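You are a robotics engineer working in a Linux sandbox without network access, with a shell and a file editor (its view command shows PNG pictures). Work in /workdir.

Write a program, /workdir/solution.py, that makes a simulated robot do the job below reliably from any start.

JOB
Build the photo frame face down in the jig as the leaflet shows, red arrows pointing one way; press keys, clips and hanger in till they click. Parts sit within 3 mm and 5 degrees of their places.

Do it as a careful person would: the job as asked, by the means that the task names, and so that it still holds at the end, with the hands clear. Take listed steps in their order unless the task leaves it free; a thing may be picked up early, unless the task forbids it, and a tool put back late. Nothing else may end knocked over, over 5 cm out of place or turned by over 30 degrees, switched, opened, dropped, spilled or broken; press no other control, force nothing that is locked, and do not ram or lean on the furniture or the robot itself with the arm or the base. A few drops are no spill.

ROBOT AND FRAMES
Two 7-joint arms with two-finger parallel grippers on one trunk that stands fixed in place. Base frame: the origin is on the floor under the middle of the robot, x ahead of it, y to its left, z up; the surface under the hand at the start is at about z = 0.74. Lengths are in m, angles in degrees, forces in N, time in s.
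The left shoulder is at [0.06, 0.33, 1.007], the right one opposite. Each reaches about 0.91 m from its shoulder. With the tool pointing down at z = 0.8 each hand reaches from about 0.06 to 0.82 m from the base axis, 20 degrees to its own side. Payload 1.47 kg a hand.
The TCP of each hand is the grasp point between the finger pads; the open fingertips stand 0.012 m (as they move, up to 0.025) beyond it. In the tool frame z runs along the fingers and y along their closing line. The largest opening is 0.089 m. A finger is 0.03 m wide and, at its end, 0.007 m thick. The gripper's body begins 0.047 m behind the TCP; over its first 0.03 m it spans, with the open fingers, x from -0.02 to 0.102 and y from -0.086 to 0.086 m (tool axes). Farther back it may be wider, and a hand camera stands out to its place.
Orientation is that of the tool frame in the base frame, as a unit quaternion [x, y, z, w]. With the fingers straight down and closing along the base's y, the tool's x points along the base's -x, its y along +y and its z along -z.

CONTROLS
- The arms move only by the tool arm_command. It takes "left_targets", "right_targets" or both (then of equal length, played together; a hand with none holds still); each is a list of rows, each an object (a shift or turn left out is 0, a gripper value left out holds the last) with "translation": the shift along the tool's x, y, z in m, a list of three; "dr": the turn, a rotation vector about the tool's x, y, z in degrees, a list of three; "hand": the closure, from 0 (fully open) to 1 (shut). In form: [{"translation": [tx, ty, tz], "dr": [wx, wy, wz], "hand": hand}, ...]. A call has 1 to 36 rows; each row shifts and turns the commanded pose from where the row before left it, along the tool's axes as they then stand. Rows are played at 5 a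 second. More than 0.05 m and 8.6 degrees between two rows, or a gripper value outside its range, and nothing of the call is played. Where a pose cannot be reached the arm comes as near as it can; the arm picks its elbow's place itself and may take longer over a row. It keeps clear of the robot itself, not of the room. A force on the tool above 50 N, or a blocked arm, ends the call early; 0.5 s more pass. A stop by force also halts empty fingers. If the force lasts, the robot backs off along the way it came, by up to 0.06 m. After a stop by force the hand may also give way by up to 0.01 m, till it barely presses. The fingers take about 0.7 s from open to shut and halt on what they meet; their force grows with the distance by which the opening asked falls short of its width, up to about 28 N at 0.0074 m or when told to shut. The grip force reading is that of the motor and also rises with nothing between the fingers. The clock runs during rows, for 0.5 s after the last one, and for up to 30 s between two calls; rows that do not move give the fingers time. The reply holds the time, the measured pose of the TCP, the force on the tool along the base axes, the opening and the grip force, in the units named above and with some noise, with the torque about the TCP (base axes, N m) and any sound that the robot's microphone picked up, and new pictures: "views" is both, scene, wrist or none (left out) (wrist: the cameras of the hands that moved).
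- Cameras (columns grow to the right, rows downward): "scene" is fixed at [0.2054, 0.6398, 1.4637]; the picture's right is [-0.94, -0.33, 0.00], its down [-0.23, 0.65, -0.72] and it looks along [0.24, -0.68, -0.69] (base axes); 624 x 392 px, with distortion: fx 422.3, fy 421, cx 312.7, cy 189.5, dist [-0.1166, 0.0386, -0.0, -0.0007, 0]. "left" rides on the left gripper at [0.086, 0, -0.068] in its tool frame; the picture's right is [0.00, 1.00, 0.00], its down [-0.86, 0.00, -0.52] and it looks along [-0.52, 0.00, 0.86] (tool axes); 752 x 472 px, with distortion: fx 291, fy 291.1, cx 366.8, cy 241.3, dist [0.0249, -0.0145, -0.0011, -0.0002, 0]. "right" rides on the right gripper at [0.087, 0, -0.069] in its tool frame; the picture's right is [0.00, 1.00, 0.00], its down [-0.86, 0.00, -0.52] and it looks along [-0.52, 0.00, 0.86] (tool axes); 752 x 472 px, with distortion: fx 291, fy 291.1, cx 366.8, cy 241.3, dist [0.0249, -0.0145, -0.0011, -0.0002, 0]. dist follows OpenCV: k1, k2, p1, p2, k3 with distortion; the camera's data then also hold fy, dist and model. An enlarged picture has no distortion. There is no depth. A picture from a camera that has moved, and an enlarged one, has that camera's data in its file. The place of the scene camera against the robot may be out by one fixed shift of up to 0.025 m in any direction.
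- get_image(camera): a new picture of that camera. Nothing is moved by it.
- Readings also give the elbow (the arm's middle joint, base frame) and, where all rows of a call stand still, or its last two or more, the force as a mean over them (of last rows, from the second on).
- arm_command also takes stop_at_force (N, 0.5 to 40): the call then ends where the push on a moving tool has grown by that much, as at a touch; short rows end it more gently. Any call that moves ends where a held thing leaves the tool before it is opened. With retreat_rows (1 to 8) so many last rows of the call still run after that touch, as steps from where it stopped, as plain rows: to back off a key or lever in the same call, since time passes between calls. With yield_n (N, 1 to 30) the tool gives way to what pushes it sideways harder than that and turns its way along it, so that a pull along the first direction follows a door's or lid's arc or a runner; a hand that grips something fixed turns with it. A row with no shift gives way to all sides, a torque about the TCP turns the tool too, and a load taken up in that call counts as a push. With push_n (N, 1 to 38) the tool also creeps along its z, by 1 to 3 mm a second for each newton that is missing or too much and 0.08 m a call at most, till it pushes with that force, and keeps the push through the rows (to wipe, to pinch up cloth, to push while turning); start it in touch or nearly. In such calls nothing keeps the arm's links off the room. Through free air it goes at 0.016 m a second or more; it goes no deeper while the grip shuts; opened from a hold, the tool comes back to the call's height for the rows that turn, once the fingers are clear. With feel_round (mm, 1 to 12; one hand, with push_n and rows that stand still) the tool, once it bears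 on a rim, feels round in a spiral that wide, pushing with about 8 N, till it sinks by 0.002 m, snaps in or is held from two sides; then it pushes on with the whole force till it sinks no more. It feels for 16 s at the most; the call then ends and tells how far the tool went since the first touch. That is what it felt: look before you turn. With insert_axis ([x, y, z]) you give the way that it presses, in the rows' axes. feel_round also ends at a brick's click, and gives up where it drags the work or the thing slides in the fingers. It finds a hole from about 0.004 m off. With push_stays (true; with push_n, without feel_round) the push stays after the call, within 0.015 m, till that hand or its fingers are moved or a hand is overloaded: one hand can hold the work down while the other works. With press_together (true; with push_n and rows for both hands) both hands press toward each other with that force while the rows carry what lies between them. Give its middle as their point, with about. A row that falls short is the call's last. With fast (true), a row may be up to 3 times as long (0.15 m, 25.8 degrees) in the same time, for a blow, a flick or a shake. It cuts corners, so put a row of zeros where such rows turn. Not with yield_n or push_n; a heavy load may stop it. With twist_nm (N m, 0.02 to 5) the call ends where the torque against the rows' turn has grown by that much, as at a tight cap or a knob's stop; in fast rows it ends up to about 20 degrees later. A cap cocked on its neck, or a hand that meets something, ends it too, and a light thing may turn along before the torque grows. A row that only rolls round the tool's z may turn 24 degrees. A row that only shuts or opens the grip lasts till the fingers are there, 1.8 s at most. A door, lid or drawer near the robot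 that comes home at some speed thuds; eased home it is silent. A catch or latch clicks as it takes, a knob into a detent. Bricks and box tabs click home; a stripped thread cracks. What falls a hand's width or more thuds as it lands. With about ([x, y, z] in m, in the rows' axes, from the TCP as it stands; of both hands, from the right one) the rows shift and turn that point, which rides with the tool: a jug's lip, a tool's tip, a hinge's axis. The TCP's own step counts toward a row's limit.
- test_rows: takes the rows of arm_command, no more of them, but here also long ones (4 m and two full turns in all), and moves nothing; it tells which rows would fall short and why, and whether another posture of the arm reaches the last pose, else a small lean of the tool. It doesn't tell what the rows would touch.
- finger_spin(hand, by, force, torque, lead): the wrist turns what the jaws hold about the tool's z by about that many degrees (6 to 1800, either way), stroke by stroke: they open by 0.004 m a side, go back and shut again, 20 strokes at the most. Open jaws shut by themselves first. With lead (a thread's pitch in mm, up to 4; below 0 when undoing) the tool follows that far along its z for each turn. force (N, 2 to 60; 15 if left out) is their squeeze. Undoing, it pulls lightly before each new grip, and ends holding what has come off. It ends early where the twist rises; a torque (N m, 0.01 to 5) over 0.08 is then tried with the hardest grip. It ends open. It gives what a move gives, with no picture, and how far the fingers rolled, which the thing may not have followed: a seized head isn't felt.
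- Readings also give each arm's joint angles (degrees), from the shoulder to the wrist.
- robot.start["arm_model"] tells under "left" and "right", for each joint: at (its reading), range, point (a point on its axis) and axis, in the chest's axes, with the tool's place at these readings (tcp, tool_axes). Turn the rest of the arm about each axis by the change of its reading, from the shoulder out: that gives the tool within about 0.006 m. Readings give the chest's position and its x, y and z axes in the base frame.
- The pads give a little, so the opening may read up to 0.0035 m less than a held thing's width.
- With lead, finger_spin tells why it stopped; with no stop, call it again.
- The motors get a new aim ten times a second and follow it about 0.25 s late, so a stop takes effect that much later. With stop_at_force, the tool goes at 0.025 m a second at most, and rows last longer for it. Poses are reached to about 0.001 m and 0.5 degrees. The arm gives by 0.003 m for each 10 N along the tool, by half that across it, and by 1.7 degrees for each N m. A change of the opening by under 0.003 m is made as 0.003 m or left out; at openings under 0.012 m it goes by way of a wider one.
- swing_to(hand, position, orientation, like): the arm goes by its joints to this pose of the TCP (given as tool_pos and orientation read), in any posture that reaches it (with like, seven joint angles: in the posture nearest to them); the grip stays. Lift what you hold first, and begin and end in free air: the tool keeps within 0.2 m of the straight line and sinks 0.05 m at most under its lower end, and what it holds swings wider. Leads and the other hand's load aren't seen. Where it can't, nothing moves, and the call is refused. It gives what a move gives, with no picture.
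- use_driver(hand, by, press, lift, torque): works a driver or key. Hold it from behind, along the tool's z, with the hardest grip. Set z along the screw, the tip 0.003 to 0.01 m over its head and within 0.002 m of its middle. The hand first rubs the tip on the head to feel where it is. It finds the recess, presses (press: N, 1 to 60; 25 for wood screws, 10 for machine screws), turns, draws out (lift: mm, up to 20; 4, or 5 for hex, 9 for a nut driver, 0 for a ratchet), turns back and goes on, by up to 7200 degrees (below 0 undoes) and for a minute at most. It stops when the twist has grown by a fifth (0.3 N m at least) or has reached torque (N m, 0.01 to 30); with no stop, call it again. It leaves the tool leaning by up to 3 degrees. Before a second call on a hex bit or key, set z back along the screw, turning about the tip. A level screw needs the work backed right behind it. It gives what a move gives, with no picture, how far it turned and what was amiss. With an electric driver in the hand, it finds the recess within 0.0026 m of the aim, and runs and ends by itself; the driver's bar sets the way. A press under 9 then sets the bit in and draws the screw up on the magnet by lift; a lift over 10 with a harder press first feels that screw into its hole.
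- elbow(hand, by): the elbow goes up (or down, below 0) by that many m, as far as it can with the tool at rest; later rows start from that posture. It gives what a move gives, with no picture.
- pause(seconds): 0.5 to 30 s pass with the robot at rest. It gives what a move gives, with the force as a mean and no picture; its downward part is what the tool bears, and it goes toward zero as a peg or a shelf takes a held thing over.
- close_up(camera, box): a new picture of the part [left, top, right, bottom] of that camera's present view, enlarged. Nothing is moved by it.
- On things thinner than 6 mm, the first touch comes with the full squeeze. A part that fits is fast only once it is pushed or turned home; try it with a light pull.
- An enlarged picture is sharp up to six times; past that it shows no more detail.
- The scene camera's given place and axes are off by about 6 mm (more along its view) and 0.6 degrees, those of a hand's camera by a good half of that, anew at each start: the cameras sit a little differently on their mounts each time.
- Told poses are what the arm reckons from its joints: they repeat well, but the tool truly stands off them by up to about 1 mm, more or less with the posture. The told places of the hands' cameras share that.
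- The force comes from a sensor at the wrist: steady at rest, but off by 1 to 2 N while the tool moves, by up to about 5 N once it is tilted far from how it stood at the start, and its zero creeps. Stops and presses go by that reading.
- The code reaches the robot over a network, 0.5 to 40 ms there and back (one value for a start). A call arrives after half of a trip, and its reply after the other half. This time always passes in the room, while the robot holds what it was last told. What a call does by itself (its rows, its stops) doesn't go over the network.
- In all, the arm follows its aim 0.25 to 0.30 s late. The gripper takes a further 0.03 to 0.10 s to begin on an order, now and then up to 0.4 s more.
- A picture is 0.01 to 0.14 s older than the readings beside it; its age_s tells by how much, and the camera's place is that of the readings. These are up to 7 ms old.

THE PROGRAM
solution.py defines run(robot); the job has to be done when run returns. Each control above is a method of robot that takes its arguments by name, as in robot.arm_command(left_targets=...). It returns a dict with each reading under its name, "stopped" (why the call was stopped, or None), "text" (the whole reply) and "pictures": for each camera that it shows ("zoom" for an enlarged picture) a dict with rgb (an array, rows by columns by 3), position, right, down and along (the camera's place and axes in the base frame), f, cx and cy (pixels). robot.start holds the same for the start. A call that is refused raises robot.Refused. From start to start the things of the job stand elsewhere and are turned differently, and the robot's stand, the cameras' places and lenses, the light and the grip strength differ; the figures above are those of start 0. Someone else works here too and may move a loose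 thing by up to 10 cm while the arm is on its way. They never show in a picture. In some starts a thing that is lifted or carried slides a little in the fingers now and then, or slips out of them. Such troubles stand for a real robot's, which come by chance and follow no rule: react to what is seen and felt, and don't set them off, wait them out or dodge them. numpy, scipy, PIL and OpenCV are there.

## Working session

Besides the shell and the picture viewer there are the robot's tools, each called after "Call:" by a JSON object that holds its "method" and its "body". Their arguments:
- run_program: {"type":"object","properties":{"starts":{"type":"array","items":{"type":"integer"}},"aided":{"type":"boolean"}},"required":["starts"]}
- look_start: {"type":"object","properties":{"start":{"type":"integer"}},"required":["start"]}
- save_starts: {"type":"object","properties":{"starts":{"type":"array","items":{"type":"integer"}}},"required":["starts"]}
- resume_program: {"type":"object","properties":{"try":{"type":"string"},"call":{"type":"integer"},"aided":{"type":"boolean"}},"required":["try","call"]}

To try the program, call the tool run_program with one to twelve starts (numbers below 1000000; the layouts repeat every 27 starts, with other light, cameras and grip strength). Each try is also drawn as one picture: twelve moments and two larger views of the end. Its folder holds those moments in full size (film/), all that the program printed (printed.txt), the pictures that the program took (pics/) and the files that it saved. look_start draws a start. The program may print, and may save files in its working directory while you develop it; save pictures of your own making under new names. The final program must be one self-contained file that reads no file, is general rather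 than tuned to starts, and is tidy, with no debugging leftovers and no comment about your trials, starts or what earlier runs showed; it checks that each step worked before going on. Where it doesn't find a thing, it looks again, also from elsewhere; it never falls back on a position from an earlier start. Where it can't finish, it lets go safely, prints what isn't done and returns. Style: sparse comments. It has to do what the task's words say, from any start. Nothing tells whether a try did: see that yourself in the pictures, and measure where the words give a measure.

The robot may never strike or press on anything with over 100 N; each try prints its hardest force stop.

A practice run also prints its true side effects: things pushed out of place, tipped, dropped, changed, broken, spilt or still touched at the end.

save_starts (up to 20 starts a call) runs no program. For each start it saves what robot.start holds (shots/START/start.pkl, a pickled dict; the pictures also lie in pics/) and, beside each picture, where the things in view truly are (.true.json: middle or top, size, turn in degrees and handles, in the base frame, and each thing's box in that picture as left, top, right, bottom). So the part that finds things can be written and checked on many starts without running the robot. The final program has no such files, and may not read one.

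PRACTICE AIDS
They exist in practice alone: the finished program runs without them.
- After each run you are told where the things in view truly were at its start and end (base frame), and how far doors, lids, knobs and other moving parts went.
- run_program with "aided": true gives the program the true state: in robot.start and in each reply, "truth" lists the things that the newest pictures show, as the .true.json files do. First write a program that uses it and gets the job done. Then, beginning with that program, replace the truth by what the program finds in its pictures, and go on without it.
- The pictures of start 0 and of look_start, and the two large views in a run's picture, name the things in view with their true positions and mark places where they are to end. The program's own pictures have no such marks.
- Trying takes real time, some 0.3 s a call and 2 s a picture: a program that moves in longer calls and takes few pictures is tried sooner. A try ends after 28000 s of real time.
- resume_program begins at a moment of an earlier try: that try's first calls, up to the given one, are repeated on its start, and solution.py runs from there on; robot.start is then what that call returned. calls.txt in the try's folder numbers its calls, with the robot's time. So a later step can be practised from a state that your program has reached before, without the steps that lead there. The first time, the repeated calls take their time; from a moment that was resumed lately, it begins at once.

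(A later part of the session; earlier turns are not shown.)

```bash
cd /workdir && ls && ls dev src && wc -l src/*.py
```

```text
dev
pics
runs
shots
solution.py
src
src_ctx2
src_ctx3
src_ctx4
src_ctx5
start0
dev:
base0.py
build.py
cal1.py
cal2.py
dv.py
e1.py
e10.py
e11.py
e12.py
e13.py
e2.py
e3.py
e4.py
e5.py
e6.py
e7.py
e8.py
e9.py
ed.py
k1.py
k2.py
keys.pkl
keys.py
lg.py
lib.py
lint.py
mont.py
ortho.py
p1.py
t.py
t2.py
tap.py
truth.py

src:
a_base.py
b_vision.py
c_arm.py
d_parts.py
e_grasp.py
f_find.py
g_bench.py
h_hands.py
i_build.py
   113 src/a_base.py
   254 src/b_vision.py
   554 src/c_arm.py
   146 src/d_parts.py
    87 src/e_grasp.py
   209 src/f_find.py
   258 src/g_bench.py
   280 src/h_hands.py
   456 src/i_build.py
  2357 total
```

```bash
cd /workdir && cat src/a_base.py src/c_arm.py
```

```text
"""Builds the photo frame in its jig: rails, keys, glass, photo, back, clips, hanger."""
import copy
import functools
import itertools

import cv2
import numpy as np
from scipy.spatial import ConvexHull
from scipy.spatial.distance import cdist
from scipy.spatial.transform import Rotation

MM = 0.001
EX, EY, EZ = np.eye(3)


class Failed(Exception):
    """A step did not work; the caller may look again and retry."""


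class NoWay(Failed):
    """An arm cannot get to a pose."""


class Hopeless(Exception):
    """The job cannot be finished."""


# ---------------------------------------------------------------- geometry

def unit(v):
    v = np.asarray(v, float)
    return v / (np.linalg.norm(v, axis=-1, keepdims=True) + 1e-12)


def norm(v):
    return np.linalg.norm(v, axis=-1)


def expm(v):
    return cv2.Rodrigues(np.array(v, float))[0]


def logm(R):
    return Rotation.from_matrix(R[:3, :3]).as_rotvec()


def turn(axis, degrees):
    return expm(unit(axis) * np.radians(degrees))


def pose(R=None, p=(0, 0, 0)):
    T = np.eye(4)
    if R is not None:
        T[:3, :3] = R
    T[:3, 3] = p
    return T


def inv(T):
    return pose(T[:3, :3].T, -T[:3, :3].T @ T[:3, 3])


def apply(T, P):
    return np.asarray(P, float) @ T[:3, :3].T + T[:3, 3]


def shifted(T, d):
    return pose(T[:3, :3], T[:3, 3] + d)


def raised(T, dz):
    return shifted(T, EZ * dz)


def backed(T, d):
    return shifted(T, -T[:3, 2] * d)


def turned(T, R, about):
    return pose(R @ T[:3, :3], about + R @ (T[:3, 3] - about))


def axes(y, z):
    z = unit(z)
    x = unit(np.cross(y, z))
    return np.column_stack([x, np.cross(z, x), z])


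def angle(A, B):
    return np.degrees(np.arccos(np.clip((np.sum(A[:3, :3] * B[:3, :3]) - 1) / 2, -1, 1)))


def heading(v):
    return np.degrees(np.arctan2(v[1], v[0]))


def wrap(degrees):
    return (degrees + 180) % 360 - 180


def between(A, B, s):
    R = A[:3, :3] @ expm(s * logm(A[:3, :3].T @ B[:3, :3]))
    return pose(R, A[:3, 3] + s * (B[:3, 3] - A[:3, 3]))


def downward(camera_side):
    """Fingers straight down, the camera toward the given heading."""
    return turn(EZ, camera_side) @ np.diag([1.0, -1.0, -1.0])


def sight_from(azimuth, tilt):
    """A line of sight tilted off the plumb line, the eye toward the given heading."""
    return turn(EZ, azimuth) @ turn(EY, tilt) @ -EZ
# ---------------------------------------------------------------- gripper and obstacles

OPEN = 0.0889
HALF_FINGER = 0.015
CAMERA_AXES = axes((-0.856, 0, -0.517), (-0.517, 0, 0.856))
CAMERA_PLACE = {"left": (0.0867, 0, -0.0695), "right": (0.0867, 0, -0.0687)}


def fingertip(gap):
    """How far the fingertips stand beyond the TCP; the fingers swing on 55 mm links."""
    return np.sqrt(0.055 ** 2 - (gap / 2 - 0.009) ** 2) - 0.0302


def closure(gap):
    return float(np.clip(1 - gap / OPEN, 0, 1))


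def finger_blocks(gap):
    g, t = gap / 2 / MM, fingertip(gap) / MM
    one = [block((-16, 16), (g, g + 7), (t - 41, t)),
           block((-8, 8), (g, g + 14), (t - 48, t - 11)),
           block((-14, 14), (g + 3, g + 19), (t - 75, t - 38)),
           block((-8, 8), (g + 5, g + 27), (t - 68, t - 48)),
           block((-8, 8), (g + 5, g + 36), (t - 72, t - 55)),
           block((-7, 7), (15, min(86, g + 51)), (-85, max(t - 63 - g / 2, -56)))]
    return [P * [1, side, 1] for P in one for side in (1, -1)]


def hand_blocks(gap):
    return finger_blocks(gap) + [block((-30, 30), (-51, 51), (-85, -46)),
                                 block((-37, 37), (-50, 50), (-150, -80)),
                                 block((-61, -35), (-18, 18), (-120, -80)),
                                 block((70, 110), (-18, 18), (-104, -60)),
                                 block((35, 85), (-7, 7), (-130, -88))]


def skin(P, step):
    """Points on the faces of an upright block."""
    low, high = P.min(0), P.max(0)
    grid = np.stack(np.meshgrid(*[np.linspace(a, b, int(np.ceil((b - a) / step)) + 1)
                                  for a, b in zip(low, high)]), -1).reshape(-1, 3)
    return grid[(np.isclose(grid, low) | np.isclose(grid, high)).any(1)]


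@functools.lru_cache(maxsize=300)
def _hand_skin(gap, step):
    return np.vstack([skin(P, step) for P in hand_blocks(gap)])


def hand_skin(gap, step=0.025):
    return _hand_skin(round(float(gap), 3), step)


@functools.lru_cache(maxsize=300)
def close_skin(gap):
    """Dense points on the fingers' ends, and sparser ones on the rest of the hand."""
    ends, rest = np.vstack([skin(P, 0.0024) for P in finger_blocks(gap)[:4]]), hand_skin(gap, 0.009)
    limit = fingertip(gap) - 0.026
    return ends[ends[:, 2] > limit], rest[rest[:, 2] < limit]


def hand_room(boxes, T, gap):
    """How far the hand at T stays off the boxes; all but the fingers' ends count 3.5 mm nearer."""
    ends, rest = close_skin(round(float(gap), 4))
    near = boxes.distance(apply(T, ends), 0.008).min()
    return near if near < 0 else min(near, boxes.distance(apply(T, rest), 0.0115).min() - 0.0035)


class Boxes:
    """Named obstacles."""

    def __init__(self):
        self.named = {}
        self._all = None

    def put(self, name, T, pieces):
        self.named[name] = [(T @ pose(None, (P.min(0) + P.max(0)) / 2), np.ptp(P, axis=0) / 2) for P in pieces]
        self._all = None
        return self

    def drop(self, name):
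        self.named.pop(name, None)
        self._all = None

    def without(self, *names):
        rest = Boxes()
        rest.named = {k: v for k, v in self.named.items() if k not in names}
        return rest

    def only(self, *names):
        return self.without(*set(self.named).difference(names))

    def corners(self):
        signs = np.array(list(itertools.product((-1, 1), repeat=3)))
        return [apply(T, signs * half) for boxes in self.named.values() for T, half in boxes]

    def near(self, P, horizon):
        if self._all is None:
            boxes = [b for group in self.named.values() for b in group]
            T, half = np.reshape([b[0] for b in boxes], (-1, 4, 4)), np.reshape([b[1] for b in boxes], (-1, 3))
            self._all = T[:, :3, :3], T[:, :3, 3], half, np.einsum("nij,nj->ni", np.abs(T[:, :3, :3]), half)
        R, centre, half, extent = self._all
        near = ((centre - extent < P.max(0) + horizon) & (centre + extent > P.min(0) - horizon)).all(1)
        return R[near], centre[near, None], half[near, None]

    def distance(self, P, horizon=0.1):
        """Signed distance of each point to the nearest box, at most horizon."""
        R, centre, half = self.near(P, horizon)
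        d = np.abs((P[None] - centre) @ R) - half
        return (norm(np.maximum(d, 0)) + np.minimum(d.max(2), 0)).min(0, initial=horizon)

    def hide(self, eye, P):
        """Which of the points lie behind a box, seen from eye?"""
        R, centre, half = self.near(np.vstack([P, eye]), 0)
        start, ray = (eye - centre) @ R, (P - eye)[None] @ R + 1e-9
        half = np.sign(ray) * np.maximum(half - 0.0004, 0.0002)
        enter, leave = ((-half - start) / ray).max(2), ((half - start) / ray).min(2)
        return ((enter < leave) & (enter > 0) & (enter < 1 - 0.0012 / norm(P - eye))).any(0)


class FingerEdges:
    """Edges of the hand's own fingers, by which its camera's true mount is found."""
    shade = "dark"
    ONE = np.array([[[10, 0, -0.85], [-10, 0, -0.95]], [[-14.5, 0, -5], [-14.45, 0, -18]],
                    [[16.1, 6.95, -9], [16.1, 6.95, -4]], [[16.1, 6, -2.1], [16.1, 3, -2.1]]]) * MM

    def outline(self, view, T, spacing=5):
        one = self.ONE + [0, view.gap / 2, fingertip(view.gap) + 0.00016]
        both = np.vstack([one, one[:, ::-1] * [1, -1, 1]])
        X, n = along_segments(view, T, both[:, 0], both[:, 1], spacing / 2)
        outer = X[:, 0] > 0.0155
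        inside = np.column_stack([0.016 * outer, X[:, 1] + np.sign(X[:, 1]) * np.where(outer, -0.0035, 0.0035),
                                  np.full(len(X), fingertip(view.gap) - 0.012)])
        away = view.project(apply(T, X)) - view.project(apply(T, inside))
        return X, n * np.sign(np.sum(away * n, 1))[:, None]


# ---------------------------------------------------------------- one arm

def subdivide(path, step, degrees):
    out = []
    for A, B in zip(path, path[1:]):
        n = int(max(1, np.ceil(max(norm(A[:3, 3] - B[:3, 3]) / step, angle(A, B) / degrees) - 1e-6)))
        out += [between(A, B, (i + 1) / n) for i in range(n)]
    return out


def sweep(A, B, extra_roll=0):
    """Poses from A to B that lean by the shortest way and roll about the tool's z."""
    pivot = np.cross(A[:3, 2], B[:3, 2])
    lean = unit(pivot) * np.arctan2(norm(pivot), A[:3, 2] @ B[:3, 2])
    rest = (expm(lean) @ A[:3, :3]).T @ B[:3, :3]
    roll = heading(rest[:, 0])
    roll -= extra_roll * np.sign(roll)
    n = int(np.ceil(max(abs(roll), np.degrees(norm(lean)), 1) / 30))
    return [pose(expm(s * lean) @ A[:3, :3] @ turn(EZ, s * roll), A[:3, 3] + s * (B[:3, 3] - A[:3, 3]))
            for s in np.linspace(0, 1, n + 1)]


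class Arm:
    RADII = np.array([0.06] * 9 + [0.052, 0.048, 0.044, 0.044])
    BERTHS = np.array([0.115] * 3 + [0.1, 0.085] + [0.07] * 4 + [0.075, 0.07, 0.055, 0.05])

    def __init__(self, robot, name, room, air):
        self.robot, self.name, self.room, self.air = robot, name, room, air
        self.side = 1 if name == "left" else -1
        self.other = None
        start = robot.start
        model = start["arm_model"][name]
        chest = pose(axes(*np.array(start["chest axes"])[1:]), start["chest position"])
        self.joint_axes = unit(model["axis"]) @ chest[:3, :3].T
        self.joint_points = apply(chest, model["point"])
        self.model_q = np.array(model["at"], float)
        self.model_T = chest @ pose(axes(*np.array(model["tool_axes"])[1:]), model["tcp"])
        self.low, self.high = np.array(model["range"], float).T
        self.shoulder = self.joint_points[0]
        self.mount = pose(CAMERA_AXES, CAMERA_PLACE[name])
        self.true_mount = self.mount
        self.lens = start["pictures"][name]
        self.held = self.in_hand = None
        self.clicks, self.tried = 0, []
        self.read(start)
        self.aim = self.T

    def read(self, reply):
        def value(key):
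            return np.array(reply[f"{self.name}_{key}"], float)
        self.T = pose(Rotation.from_quat(value("orientation")).as_matrix(), value("tool_pos"))
        self.q, self.force, self.torque = value("joint angles"), value("wrist_force"), value("wrist_torque")
        self.gap = float(value("finger_gap"))
        self.clicks += any(line.startswith("heard") and ("snap" in line or "click" in line)
                           for line in reply.get("text", "").splitlines())

    def share(self, reply):
        self.read(reply)
        self.other.read(reply)

    def outline(self, gap):
        """Points on the hand and on what it holds, in the tool's frame."""
        if self.held is None:
            return hand_skin(gap)
        return np.vstack([hand_skin(gap), apply(self.in_hand, np.vstack([self.held.solid.points, self.held.skin[::60]]))])

    def reluctance(self, T):
        """Grows with the way to the grasp pose T, and with each earlier try at it."""
        tries = sum(norm(T[:3, 3] - old[:3, 3]) < 0.008 and angle(T, old) < 15 for old in self.tried)
        return 0.5 * norm(T[:3, 3] - self.shoulder) + 0.5 * tries

    # ---- kinematics

    def chain(self, q):
        """Tool pose, Jacobian and joint points at the joint angles q."""
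        R, p = np.eye(3), np.zeros(3)
        A, P = np.empty((7, 3)), np.empty((7, 3))
        for i, a in enumerate(np.radians(q - self.model_q)):
            A[i], P[i] = R @ self.joint_axes[i], R @ self.joint_points[i] + p
            R = R @ expm(self.joint_axes[i] * a)
            p = P[i] - R @ self.joint_points[i]
        T = pose(R, p) @ self.model_T
        return T, np.vstack([np.cross(A, T[:3, 3] - P).T, A.T]), P

    def converge(self, q, goal, rounds, tidy=False):
        """Least-motion steps to the goal, as the arm takes them; tidy also brings the elbow up."""
        for i in range(rounds + 1):
            T, J, _ = self.chain(q)
            e = np.r_[goal[:3, 3] - T[:3, 3], cv2.Rodrigues(goal[:3, :3] @ T[:3, :3].T)[0][:, 0]]
            pulling = tidy and i < rounds - 6
            if norm(e[:3]) < 4e-4 and norm(e[3:]) < 3e-3 and not pulling:
                return q
            gain = J.T @ np.linalg.inv(J @ J.T + 1e-4 * np.eye(6))
            dq = np.degrees(gain @ e)
            if pulling:
                wish = np.clip(q, self.low + 25, self.high - 25) - q
                wish[2] -= 0.5 * q[2]
                dq += 0.5 * (wish - gain @ (J @ wish))
            q = q + dq * min(1, 25 / (np.abs(dq).max() + 1e-9))
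            if tidy:
                q[6] = wrap(q[6])
        return None

    def margin(self, q):
        return min((q - self.low).min(), (self.high - q).min())

    def strain(self, q):
        """How awkward a posture is: near the joints' ends, stretched out, or with a low elbow."""
        _, J, P = self.chain(q)
        out = unit(P[4] - P[0])
        bend, top = [unit(v - out * (v @ out)) for v in (P[3] - P[0], EZ)]
        return (ramp(-self.margin(q), -30, 0) ** 2 + ramp(norm(P[4] - P[0]), 0.6, 0.65) ** 2
                + ramp(-np.linalg.svd(J, compute_uv=False)[-1], -0.06, 0) ** 2 + 1.5 * (1 - bend @ top))

    def sound(self, q):
        return q is not None and self.margin(q) > 2 and q[3] > 36

    def balls(self, q):
        """Centres of the balls (RADII) that cover the arm's links; the arms give each other wider BERTHS."""
        T, _, P = self.chain(q)
        return np.vstack([np.linspace(P[0], P[3], 4)[:3], np.linspace(P[3], P[4], 7)[:6], P[4], P[6],
                          apply(T, [[0, 0, -0.245], [0, 0, -0.2]])])

    def postures(self, T):
        """Sound joint angles for the pose T, the least awkward first."""
        wrist = backed(T, 0.247)[:3, 3] - self.shoulder
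        if norm(wrist) > 0.725:
            return []
        found = []
        for roll, pitch in ((0, 60), (70, 70), (-70, 70)):
            seed = np.array([-self.side * heading(wrist), 10, 0, 100, roll, pitch, 0])
            twist = heading((self.chain(seed)[0][:3, :3].T @ T[:3, :3])[:, 0])
            seed[6] = -self.side * twist
            q = self.converge(seed, T, 24, tidy=True)
            if self.sound(q) and all(np.abs(q - known).max() > 20 for known in found) and self.clear_of_base(q, T):
                found.append(q)
            if found and T[2, 2] < -0.9:
                break
        return sorted(found, key=self.strain)

    def clear_of_base(self, q, T):
        balls = self.balls(q)
        column = self.shoulder - np.outer([0.07, 0.14, 0.21], EZ)
        fixed = np.vstack([column, column * [1, -1, 1], balls[:3]])
        upper_arm = self.other.shoulder + np.outer([0, 0.09, 0.18, 0.27], EZ)
        points = apply(T, hand_skin(0.04))
        return (cdist(points, fixed).min() > 0.085 and cdist(balls[9:], fixed).min() > 0.125
                and cdist(points, upper_arm).min() > 0.15 and cdist(balls, upper_arm).min() > 0.22)

    def links_clear(self, q):
        return (self.air.distance(self.balls(q)[3:]) - self.RADII[3:]).min() > 0.005

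    def clear(self, q, T, gap, spacing):
        """Do hand, load and links keep their distance from the bench and the other arm?"""
        points, balls, other = apply(T, self.outline(gap)), self.balls(q), self.other
        if self.air.distance(points, 0.03).min() < spacing or not self.clear_of_base(q, T) or not self.links_clear(q):
            return False
        theirs = other.balls(other.q)
        their_hand = Boxes().put("hand", other.T, hand_blocks(other.gap))
        return ((cdist(balls, theirs) - self.BERTHS - self.BERTHS[:, None]).min() > 0.012
                and (cdist(points, theirs) - self.BERTHS).min() > 0.012
                and (their_hand.distance(balls, 0.2) - self.BERTHS).min() > 0.012
                and their_hand.distance(points, 0.03).min() > spacing)

    def rehearse(self, q, path, gap=None, spacing=0.008):
        """Joint angles after the path, or None; with a gap, also looks for collisions."""
        for A, B in zip(path, path[1:]):
            for T in subdivide([A, B], 0.025, 10):
                q = self.converge(q, T, 5)
                if not self.sound(q) or (gap is not None and not self.clear(q, T, gap, spacing)):
                    return None
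            if not self.clear_of_base(q, B):
                return None
        return q

    def posture_for(self, path):
        """A posture at the path's first pose from which the arm can follow all of it."""
        return next((q for q in self.postures(path[0]) if self.rehearse(q, path) is not None), None)

    def aloft(self, T, way, gap, least=0.0):
        """The pose T, moved along way until hand and load are in free air."""
        points = apply(T, self.outline(gap))
        for d in np.arange(least, 0.25, 0.005):
            if self.air.distance(points + way * d, 0.02).min() > 0.01:
                return shifted(T, way * d)
        raise NoWay(f"no free air over {T[:3, 3].round(3)}")

    # ---- motion

    def play(self, poses, gaps=None, bearing=False, **options):
        """One row for each pose; tells why the arm stopped. A tool that is bearing on something lags its aim."""
        rows = []
        for i, T in enumerate(poses):
            step = inv(poses[i - 1] if i else self.aim) @ T
            rows.append({"translation": step[:3, 3].tolist(), "dr": np.degrees(logm(step)).tolist()})
            if gaps is not None:
                rows[-1]["hand"] = closure(gaps[i])
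        try:
            reply = self.robot.arm_command(**{self.name + "_targets": rows}, **options)
        except self.robot.Refused as refusal:
            raise NoWay(f"{self.name} arm refused: {refusal}") from refusal
        self.share(reply)
        self.aim, stopped = poses[-1], reply["stopped"]
        if stopped or not bearing:
            if stopped or "push_n" in options or norm(self.T[:3, 3] - self.aim[:3, 3]) > 0.004:
                self.aim = pose(self.aim[:3, :3], self.T[:3, 3])
            if angle(self.T, self.aim) > 1.2:
                self.aim = pose(self.T[:3, :3], self.aim[:3, 3])
        if stopped and "left the tool" in stopped:
            self.rest()
            self.check_hold()
            done = self.nearest(poses)
            return self.play(poses[done:], gaps and gaps[done:], bearing, **options)
        return stopped

    def nearest(self, poses):
        return int(np.argmin([norm(T[:3, 3] - self.T[:3, 3]) + angle(T, self.T) * MM for T in poses]))

    def check_hold(self):
        if self.held is not None and self.gap < 0.0009:
            raise Failed(f"the {self.held.name} slipped out")

    def follow(self, path, gap=None, step=0.03, degrees=7.5, still=0):
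        poses = subdivide([self.aim] + list(path), step, degrees)
        poses = [between(self.aim, poses[0], 0.4)] + poses[:-1] + [between(([self.aim] + poses)[-2], poses[-1], 0.7)]
        poses += [path[-1]] * (1 + still)
        for i in range(0, len(poses), 36):
            part = poses[i:i + 36]
            stopped = self.play(part, None if gap is None else [gap] * len(part))
            if stopped:
                raise Failed(f"{self.name} arm stopped: {stopped}")
            if norm(self.T[:3, 3] - part[-1][:3, 3]) > 0.012:
                self.play(subdivide([self.aim] + poses[self.nearest(poses)::-1][:12], step, degrees)[:36])
                raise NoWay(f"{self.name} arm fell short of {part[-1][:3, 3].round(3)}")

    def settle(self, T, tolerance=0.0004, tries=4):
        """Take out what the joints' friction leaves between the tool and the pose T."""
        for i in range(tries):
            miss = T[:3, 3] - self.T[:3, 3]
            if norm(miss) < tolerance and angle(T, self.T) < 0.35:
                return
            R = self.aim[:3, :3] if angle(T, self.T) < 0.35 else T[:3, :3] @ self.T[:3, :3].T @ self.aim[:3, :3]
            self.play([pose(R, self.aim[:3, 3] + miss * (1 if norm(miss) > 0.0015 else 0.6))])

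    def set_gap(self, gap, rows=3):
        self.play([self.aim] * rows, [gap] * rows)

    def rest(self, seconds=0.5):
        self.share(self.robot.pause(seconds=seconds))

    def touch(self, way, force, step=0.001):
        """Go along the vector way until the push has grown by force; tells whether it has."""
        poses = subdivide([self.aim, shifted(self.aim, way)], max(step, norm(way) / 36), 8)
        return bool(self.play(poses, bearing=True, stop_at_force=force))

    def ease(self):
        """Take the load off the tool by aiming it where it is."""
        if norm(self.T[:3, 3] - self.aim[:3, 3]) > 0.0008:
            self.play(subdivide([self.aim, pose(self.aim[:3, :3], self.T[:3, 3])], 0.005, 8), bearing=True)

    def wiggle(self, radius, twist=0.0):
        """From a touch, circle under a light push, so that what rests on an edge slides off it."""
        start = self.aim
        poses = [turned(shifted(start, [x, y, -0.003]), turn(EZ, twist * np.sin(1.18 * i)), start[:3, 3])
                 for i, (x, y) in enumerate(arc(radius, span=(0, 720), count=17))]
        self.play(poses + [raised(start, -0.003)], bearing=True)
        self.ease()

    def push(self, force, rows):
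        # Under load the arm gives away from its shoulder; the slanted aim makes up for that.
        way = unit(0.34 * unit((self.shoulder - self.T[:3, 3]) * [1, 1, 0]) - EZ)
        self.play([self.aim] * rows, bearing=force > 1, push_n=force, insert_axis=(way @ self.aim[:3, :3]).tolist())

    def push_home(self, clicks):
        """From a touch, push down harder and harder till more clicks than those are heard; then ease off."""
        for force in (13, 22, 30, 38):
            if self.clicks == clicks:
                self.push(force, 6)
        self.push(1, 10)
        return self.clicks > clicks

    def withdraw(self, way):
        """Leave a contact; only in free air does the reading tell where the arm is aimed."""
        self.play(subdivide([self.aim, shifted(self.aim, way)], 0.008, 8))
        self.aim = pose(self.aim[:3, :3], self.T[:3, 3])

    def routes(self, A, B):
        top = max(A[2, 3], B[2, 3])
        for extra_roll in (0, 360):
            yield sweep(A, B, extra_roll)
        for lift, inward in ((0.0, 0), (0.05, 0), (0.06, 0.08), (0.14, 0), (0.14, 0.12)):
            ends = [shifted(T, [-inward * (T[0, 3] > 0.42), 0, top + lift - T[2, 3]]) for T in (A, B)]
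            for extra_roll in (0, 360):
                yield [A] + sweep(*ends, extra_roll) + [B]

    def travel(self, T, then=(), gap=None, step=0.04):
        """Go through free air to T, arriving in a posture from which the poses in then can follow."""
        onward = [T] + list(then)
        best = self.posture_for(onward)
        if best is None:
            raise NoWay(f"{self.name} arm cannot reach {T[:3, 3].round(3)}")
        wide = max(self.gap, gap or 0)
        at_ends = min(self.air.distance(apply(E, self.outline(wide)), 0.03).min() for E in (self.aim, T))
        spacing = min(0.015, at_ends - 0.002)
        fallback = None
        for route in self.routes(self.aim, T):
            q = self.rehearse(self.q, route)
            if q is None or self.rehearse(q, onward) is None or self.rehearse(self.q, route, wide, spacing) is None:
                continue
            if self.strain(q) < self.strain(best) + (0.3 if self.held is None else 0.8):
                return self.follow(route[1:], gap, step)
            fallback = fallback or route
        if self.swing(T, best, wide, spacing):
            return self.follow([T], gap, step)
        if fallback is None:
            raise NoWay(f"{self.name} arm finds no way to {T[:3, 3].round(3)}")
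        self.follow(fallback[1:], gap, step)

    def swing(self, T, goal, gap, spacing):
        """Change posture high above the bench and end above T."""
        for level, inward in ((0.88, 0), (0.95, 0), (0.95, 0.1), (1.05, 0.05), (1.12, 0.15)):
            A, B = [shifted(E, [-inward * (E[0, 3] > 0.42), 0, max(0, level - E[2, 3])]) for E in (self.aim, T)]
            qa, qb = self.rehearse(self.q, [self.aim, A], gap, spacing), self.rehearse(goal, [T, B], gap, spacing)
            if qa is None or qb is None:
                continue
            if all(self.clear(q, self.chain(q)[0], gap, 0.025) for q in np.linspace(qa, qb, 24)):
                self.follow([A])
                try:
                    reply = self.robot.swing_to(hand=self.name, position=B[:3, 3].tolist(), like=qb.tolist(),
                                                orientation=Rotation.from_matrix(B[:3, :3]).as_quat().tolist())
                except self.robot.Refused:
                    continue
                self.share(reply)
                self.aim = B if norm(self.T[:3, 3] - B[:3, 3]) < 0.003 else self.T
                if reply["stopped"]:
                    raise Failed(f"{self.name} arm stopped: {reply['stopped']}")
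                return True
        return False

    # ---- its camera

    def view_of(self, pic):
        tool = camera_pose(pic) @ inv(self.mount)
        return View(pic, tool @ self.true_mount, tool, self.gap)

    def blockers(self):
        """What may stand in this camera's way: the things on the bench, and the other arm."""
        other = self.other
        links = [P + np.array([[-0.85], [0.85]]) * radius for P, radius in zip(other.balls(other.q), self.RADII)]
        return self.room.without().put("hand", other.T, hand_blocks(other.gap)).put("links", np.eye(4), links)

    def hide_robot(self, view, grow=3):
        own = finger_blocks(self.gap) + [block((-30, 36), (-51, 51), (-50, -46))]
        view.blockers = self.blockers().put("own", view.tool, own)
        if self.held is not None:
            view.blockers.put("held", view.tool @ self.in_hand, self.held.boxes)
        view.hide([apply(view.tool, P) for P in own], grow)
        return view.hide([apply(self.other.T, P) for P in hand_blocks(self.other.gap)], grow + view.f / 200)

    def look(self):
        return self.hide_robot(self.view_of(self.robot.get_image(camera=self.name)["pictures"][self.name]))

    def zoom(self, P, span, bare=False):
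        """An enlarged picture, at least span metres high, round the point P."""
        d = apply(inv(self.T @ self.true_mount), P)
        size = np.array(self.lens["rgb"].shape[1::-1])
        times = np.clip(size[1] * d[2] ** 2 / (self.lens["f"] * span * norm(d)), 1.05, 6)
        half = size / times / 2
        middle = np.clip(d[:2] / d[2] * self.lens["f"] + [self.lens["cx"], self.lens["cy"]], half, size - half)
        box = [int(round(v)) for v in (*(middle - half), *(middle + half))]
        view = self.view_of(self.robot.close_up(camera=self.name, box=box)["pictures"]["zoom"])
        return view if bare else self.hide_robot(view)

    def eye_pose(self, P, sight, distance, camera_side, slant=20):
        """Tool pose whose camera sees P along sight, the fingers slant degrees off that line."""
        sight = unit(sight)
        R = axes(np.cross(sight, turn(EZ, camera_side)[:, 0]), sight) @ turn(EY, slant)
        return pose(R, P - sight * distance - R @ self.true_mount[:3, 3])

    def vantage(self, P, sight, distance):
        """Bring the camera to where it sees P along sight; tells whether the arm got there."""
        poses = [self.eye_pose(P, sight, distance, side, slant) for slant in (12, 33) for side in range(5, 360, 30)]
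        poses.sort(key=lambda T: angle(T, self.T) / 150 + 2 * T[2, 2])
        options = []
        for T in poses:
            q = self.posture_for([T]) if T[2, 2] < -0.6 and (distance < 0.2 or sight @ T[:3, 2] > 0.95) else None
            if q is not None and self.clear(q, T, OPEN, 0.015):
                options.append((self.strain(q) + angle(T, self.T) / 200 + T[2, 2], T))
                if len(options) == 4 or self.strain(q) < 0.1:
                    break
        for _, T in sorted(options, key=lambda option: option[0]):
            try:
                self.travel(T, gap=OPEN)
            except NoWay:
                continue
            self.rest()
            return True
        return False

    def calibrate(self):
        """Find how the camera truly sits on the hand, from the open fingers in its picture."""
        views = []
        for side in (1, -1):
            tip = apply(self.T, [0.002, side * (self.gap / 2 + 0.002), fingertip(self.gap) - 0.004])
            view = self.zoom(tip, 0.038, bare=True)
            view.C = self.mount
            views.append(view)
        edges, best = FingerEdges(), (None, 0)
        for shift in sorted(itertools.product((0, -3, 3, -6, 6), repeat=3), key=norm):
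            T, _ = fit(edges, views, pose(None, np.array(shift) * MM), (5, 5, 5, 0.2, 0.2, 0.2), (30, 20, 12), slack=1e-3)
            found = fit(edges, views, T, (2, 2, 2, 0.4, 0.4, 0.4), (8, 4, 2, 2), slack=1e-3, within=1)
            best = max(best, found, key=lambda f: f[1])
            if best[1] > 0.85:
                break
        if best[1] > 0.6:
            self.true_mount = inv(best[0]) @ self.mount
        return best[1] > 0.6
```

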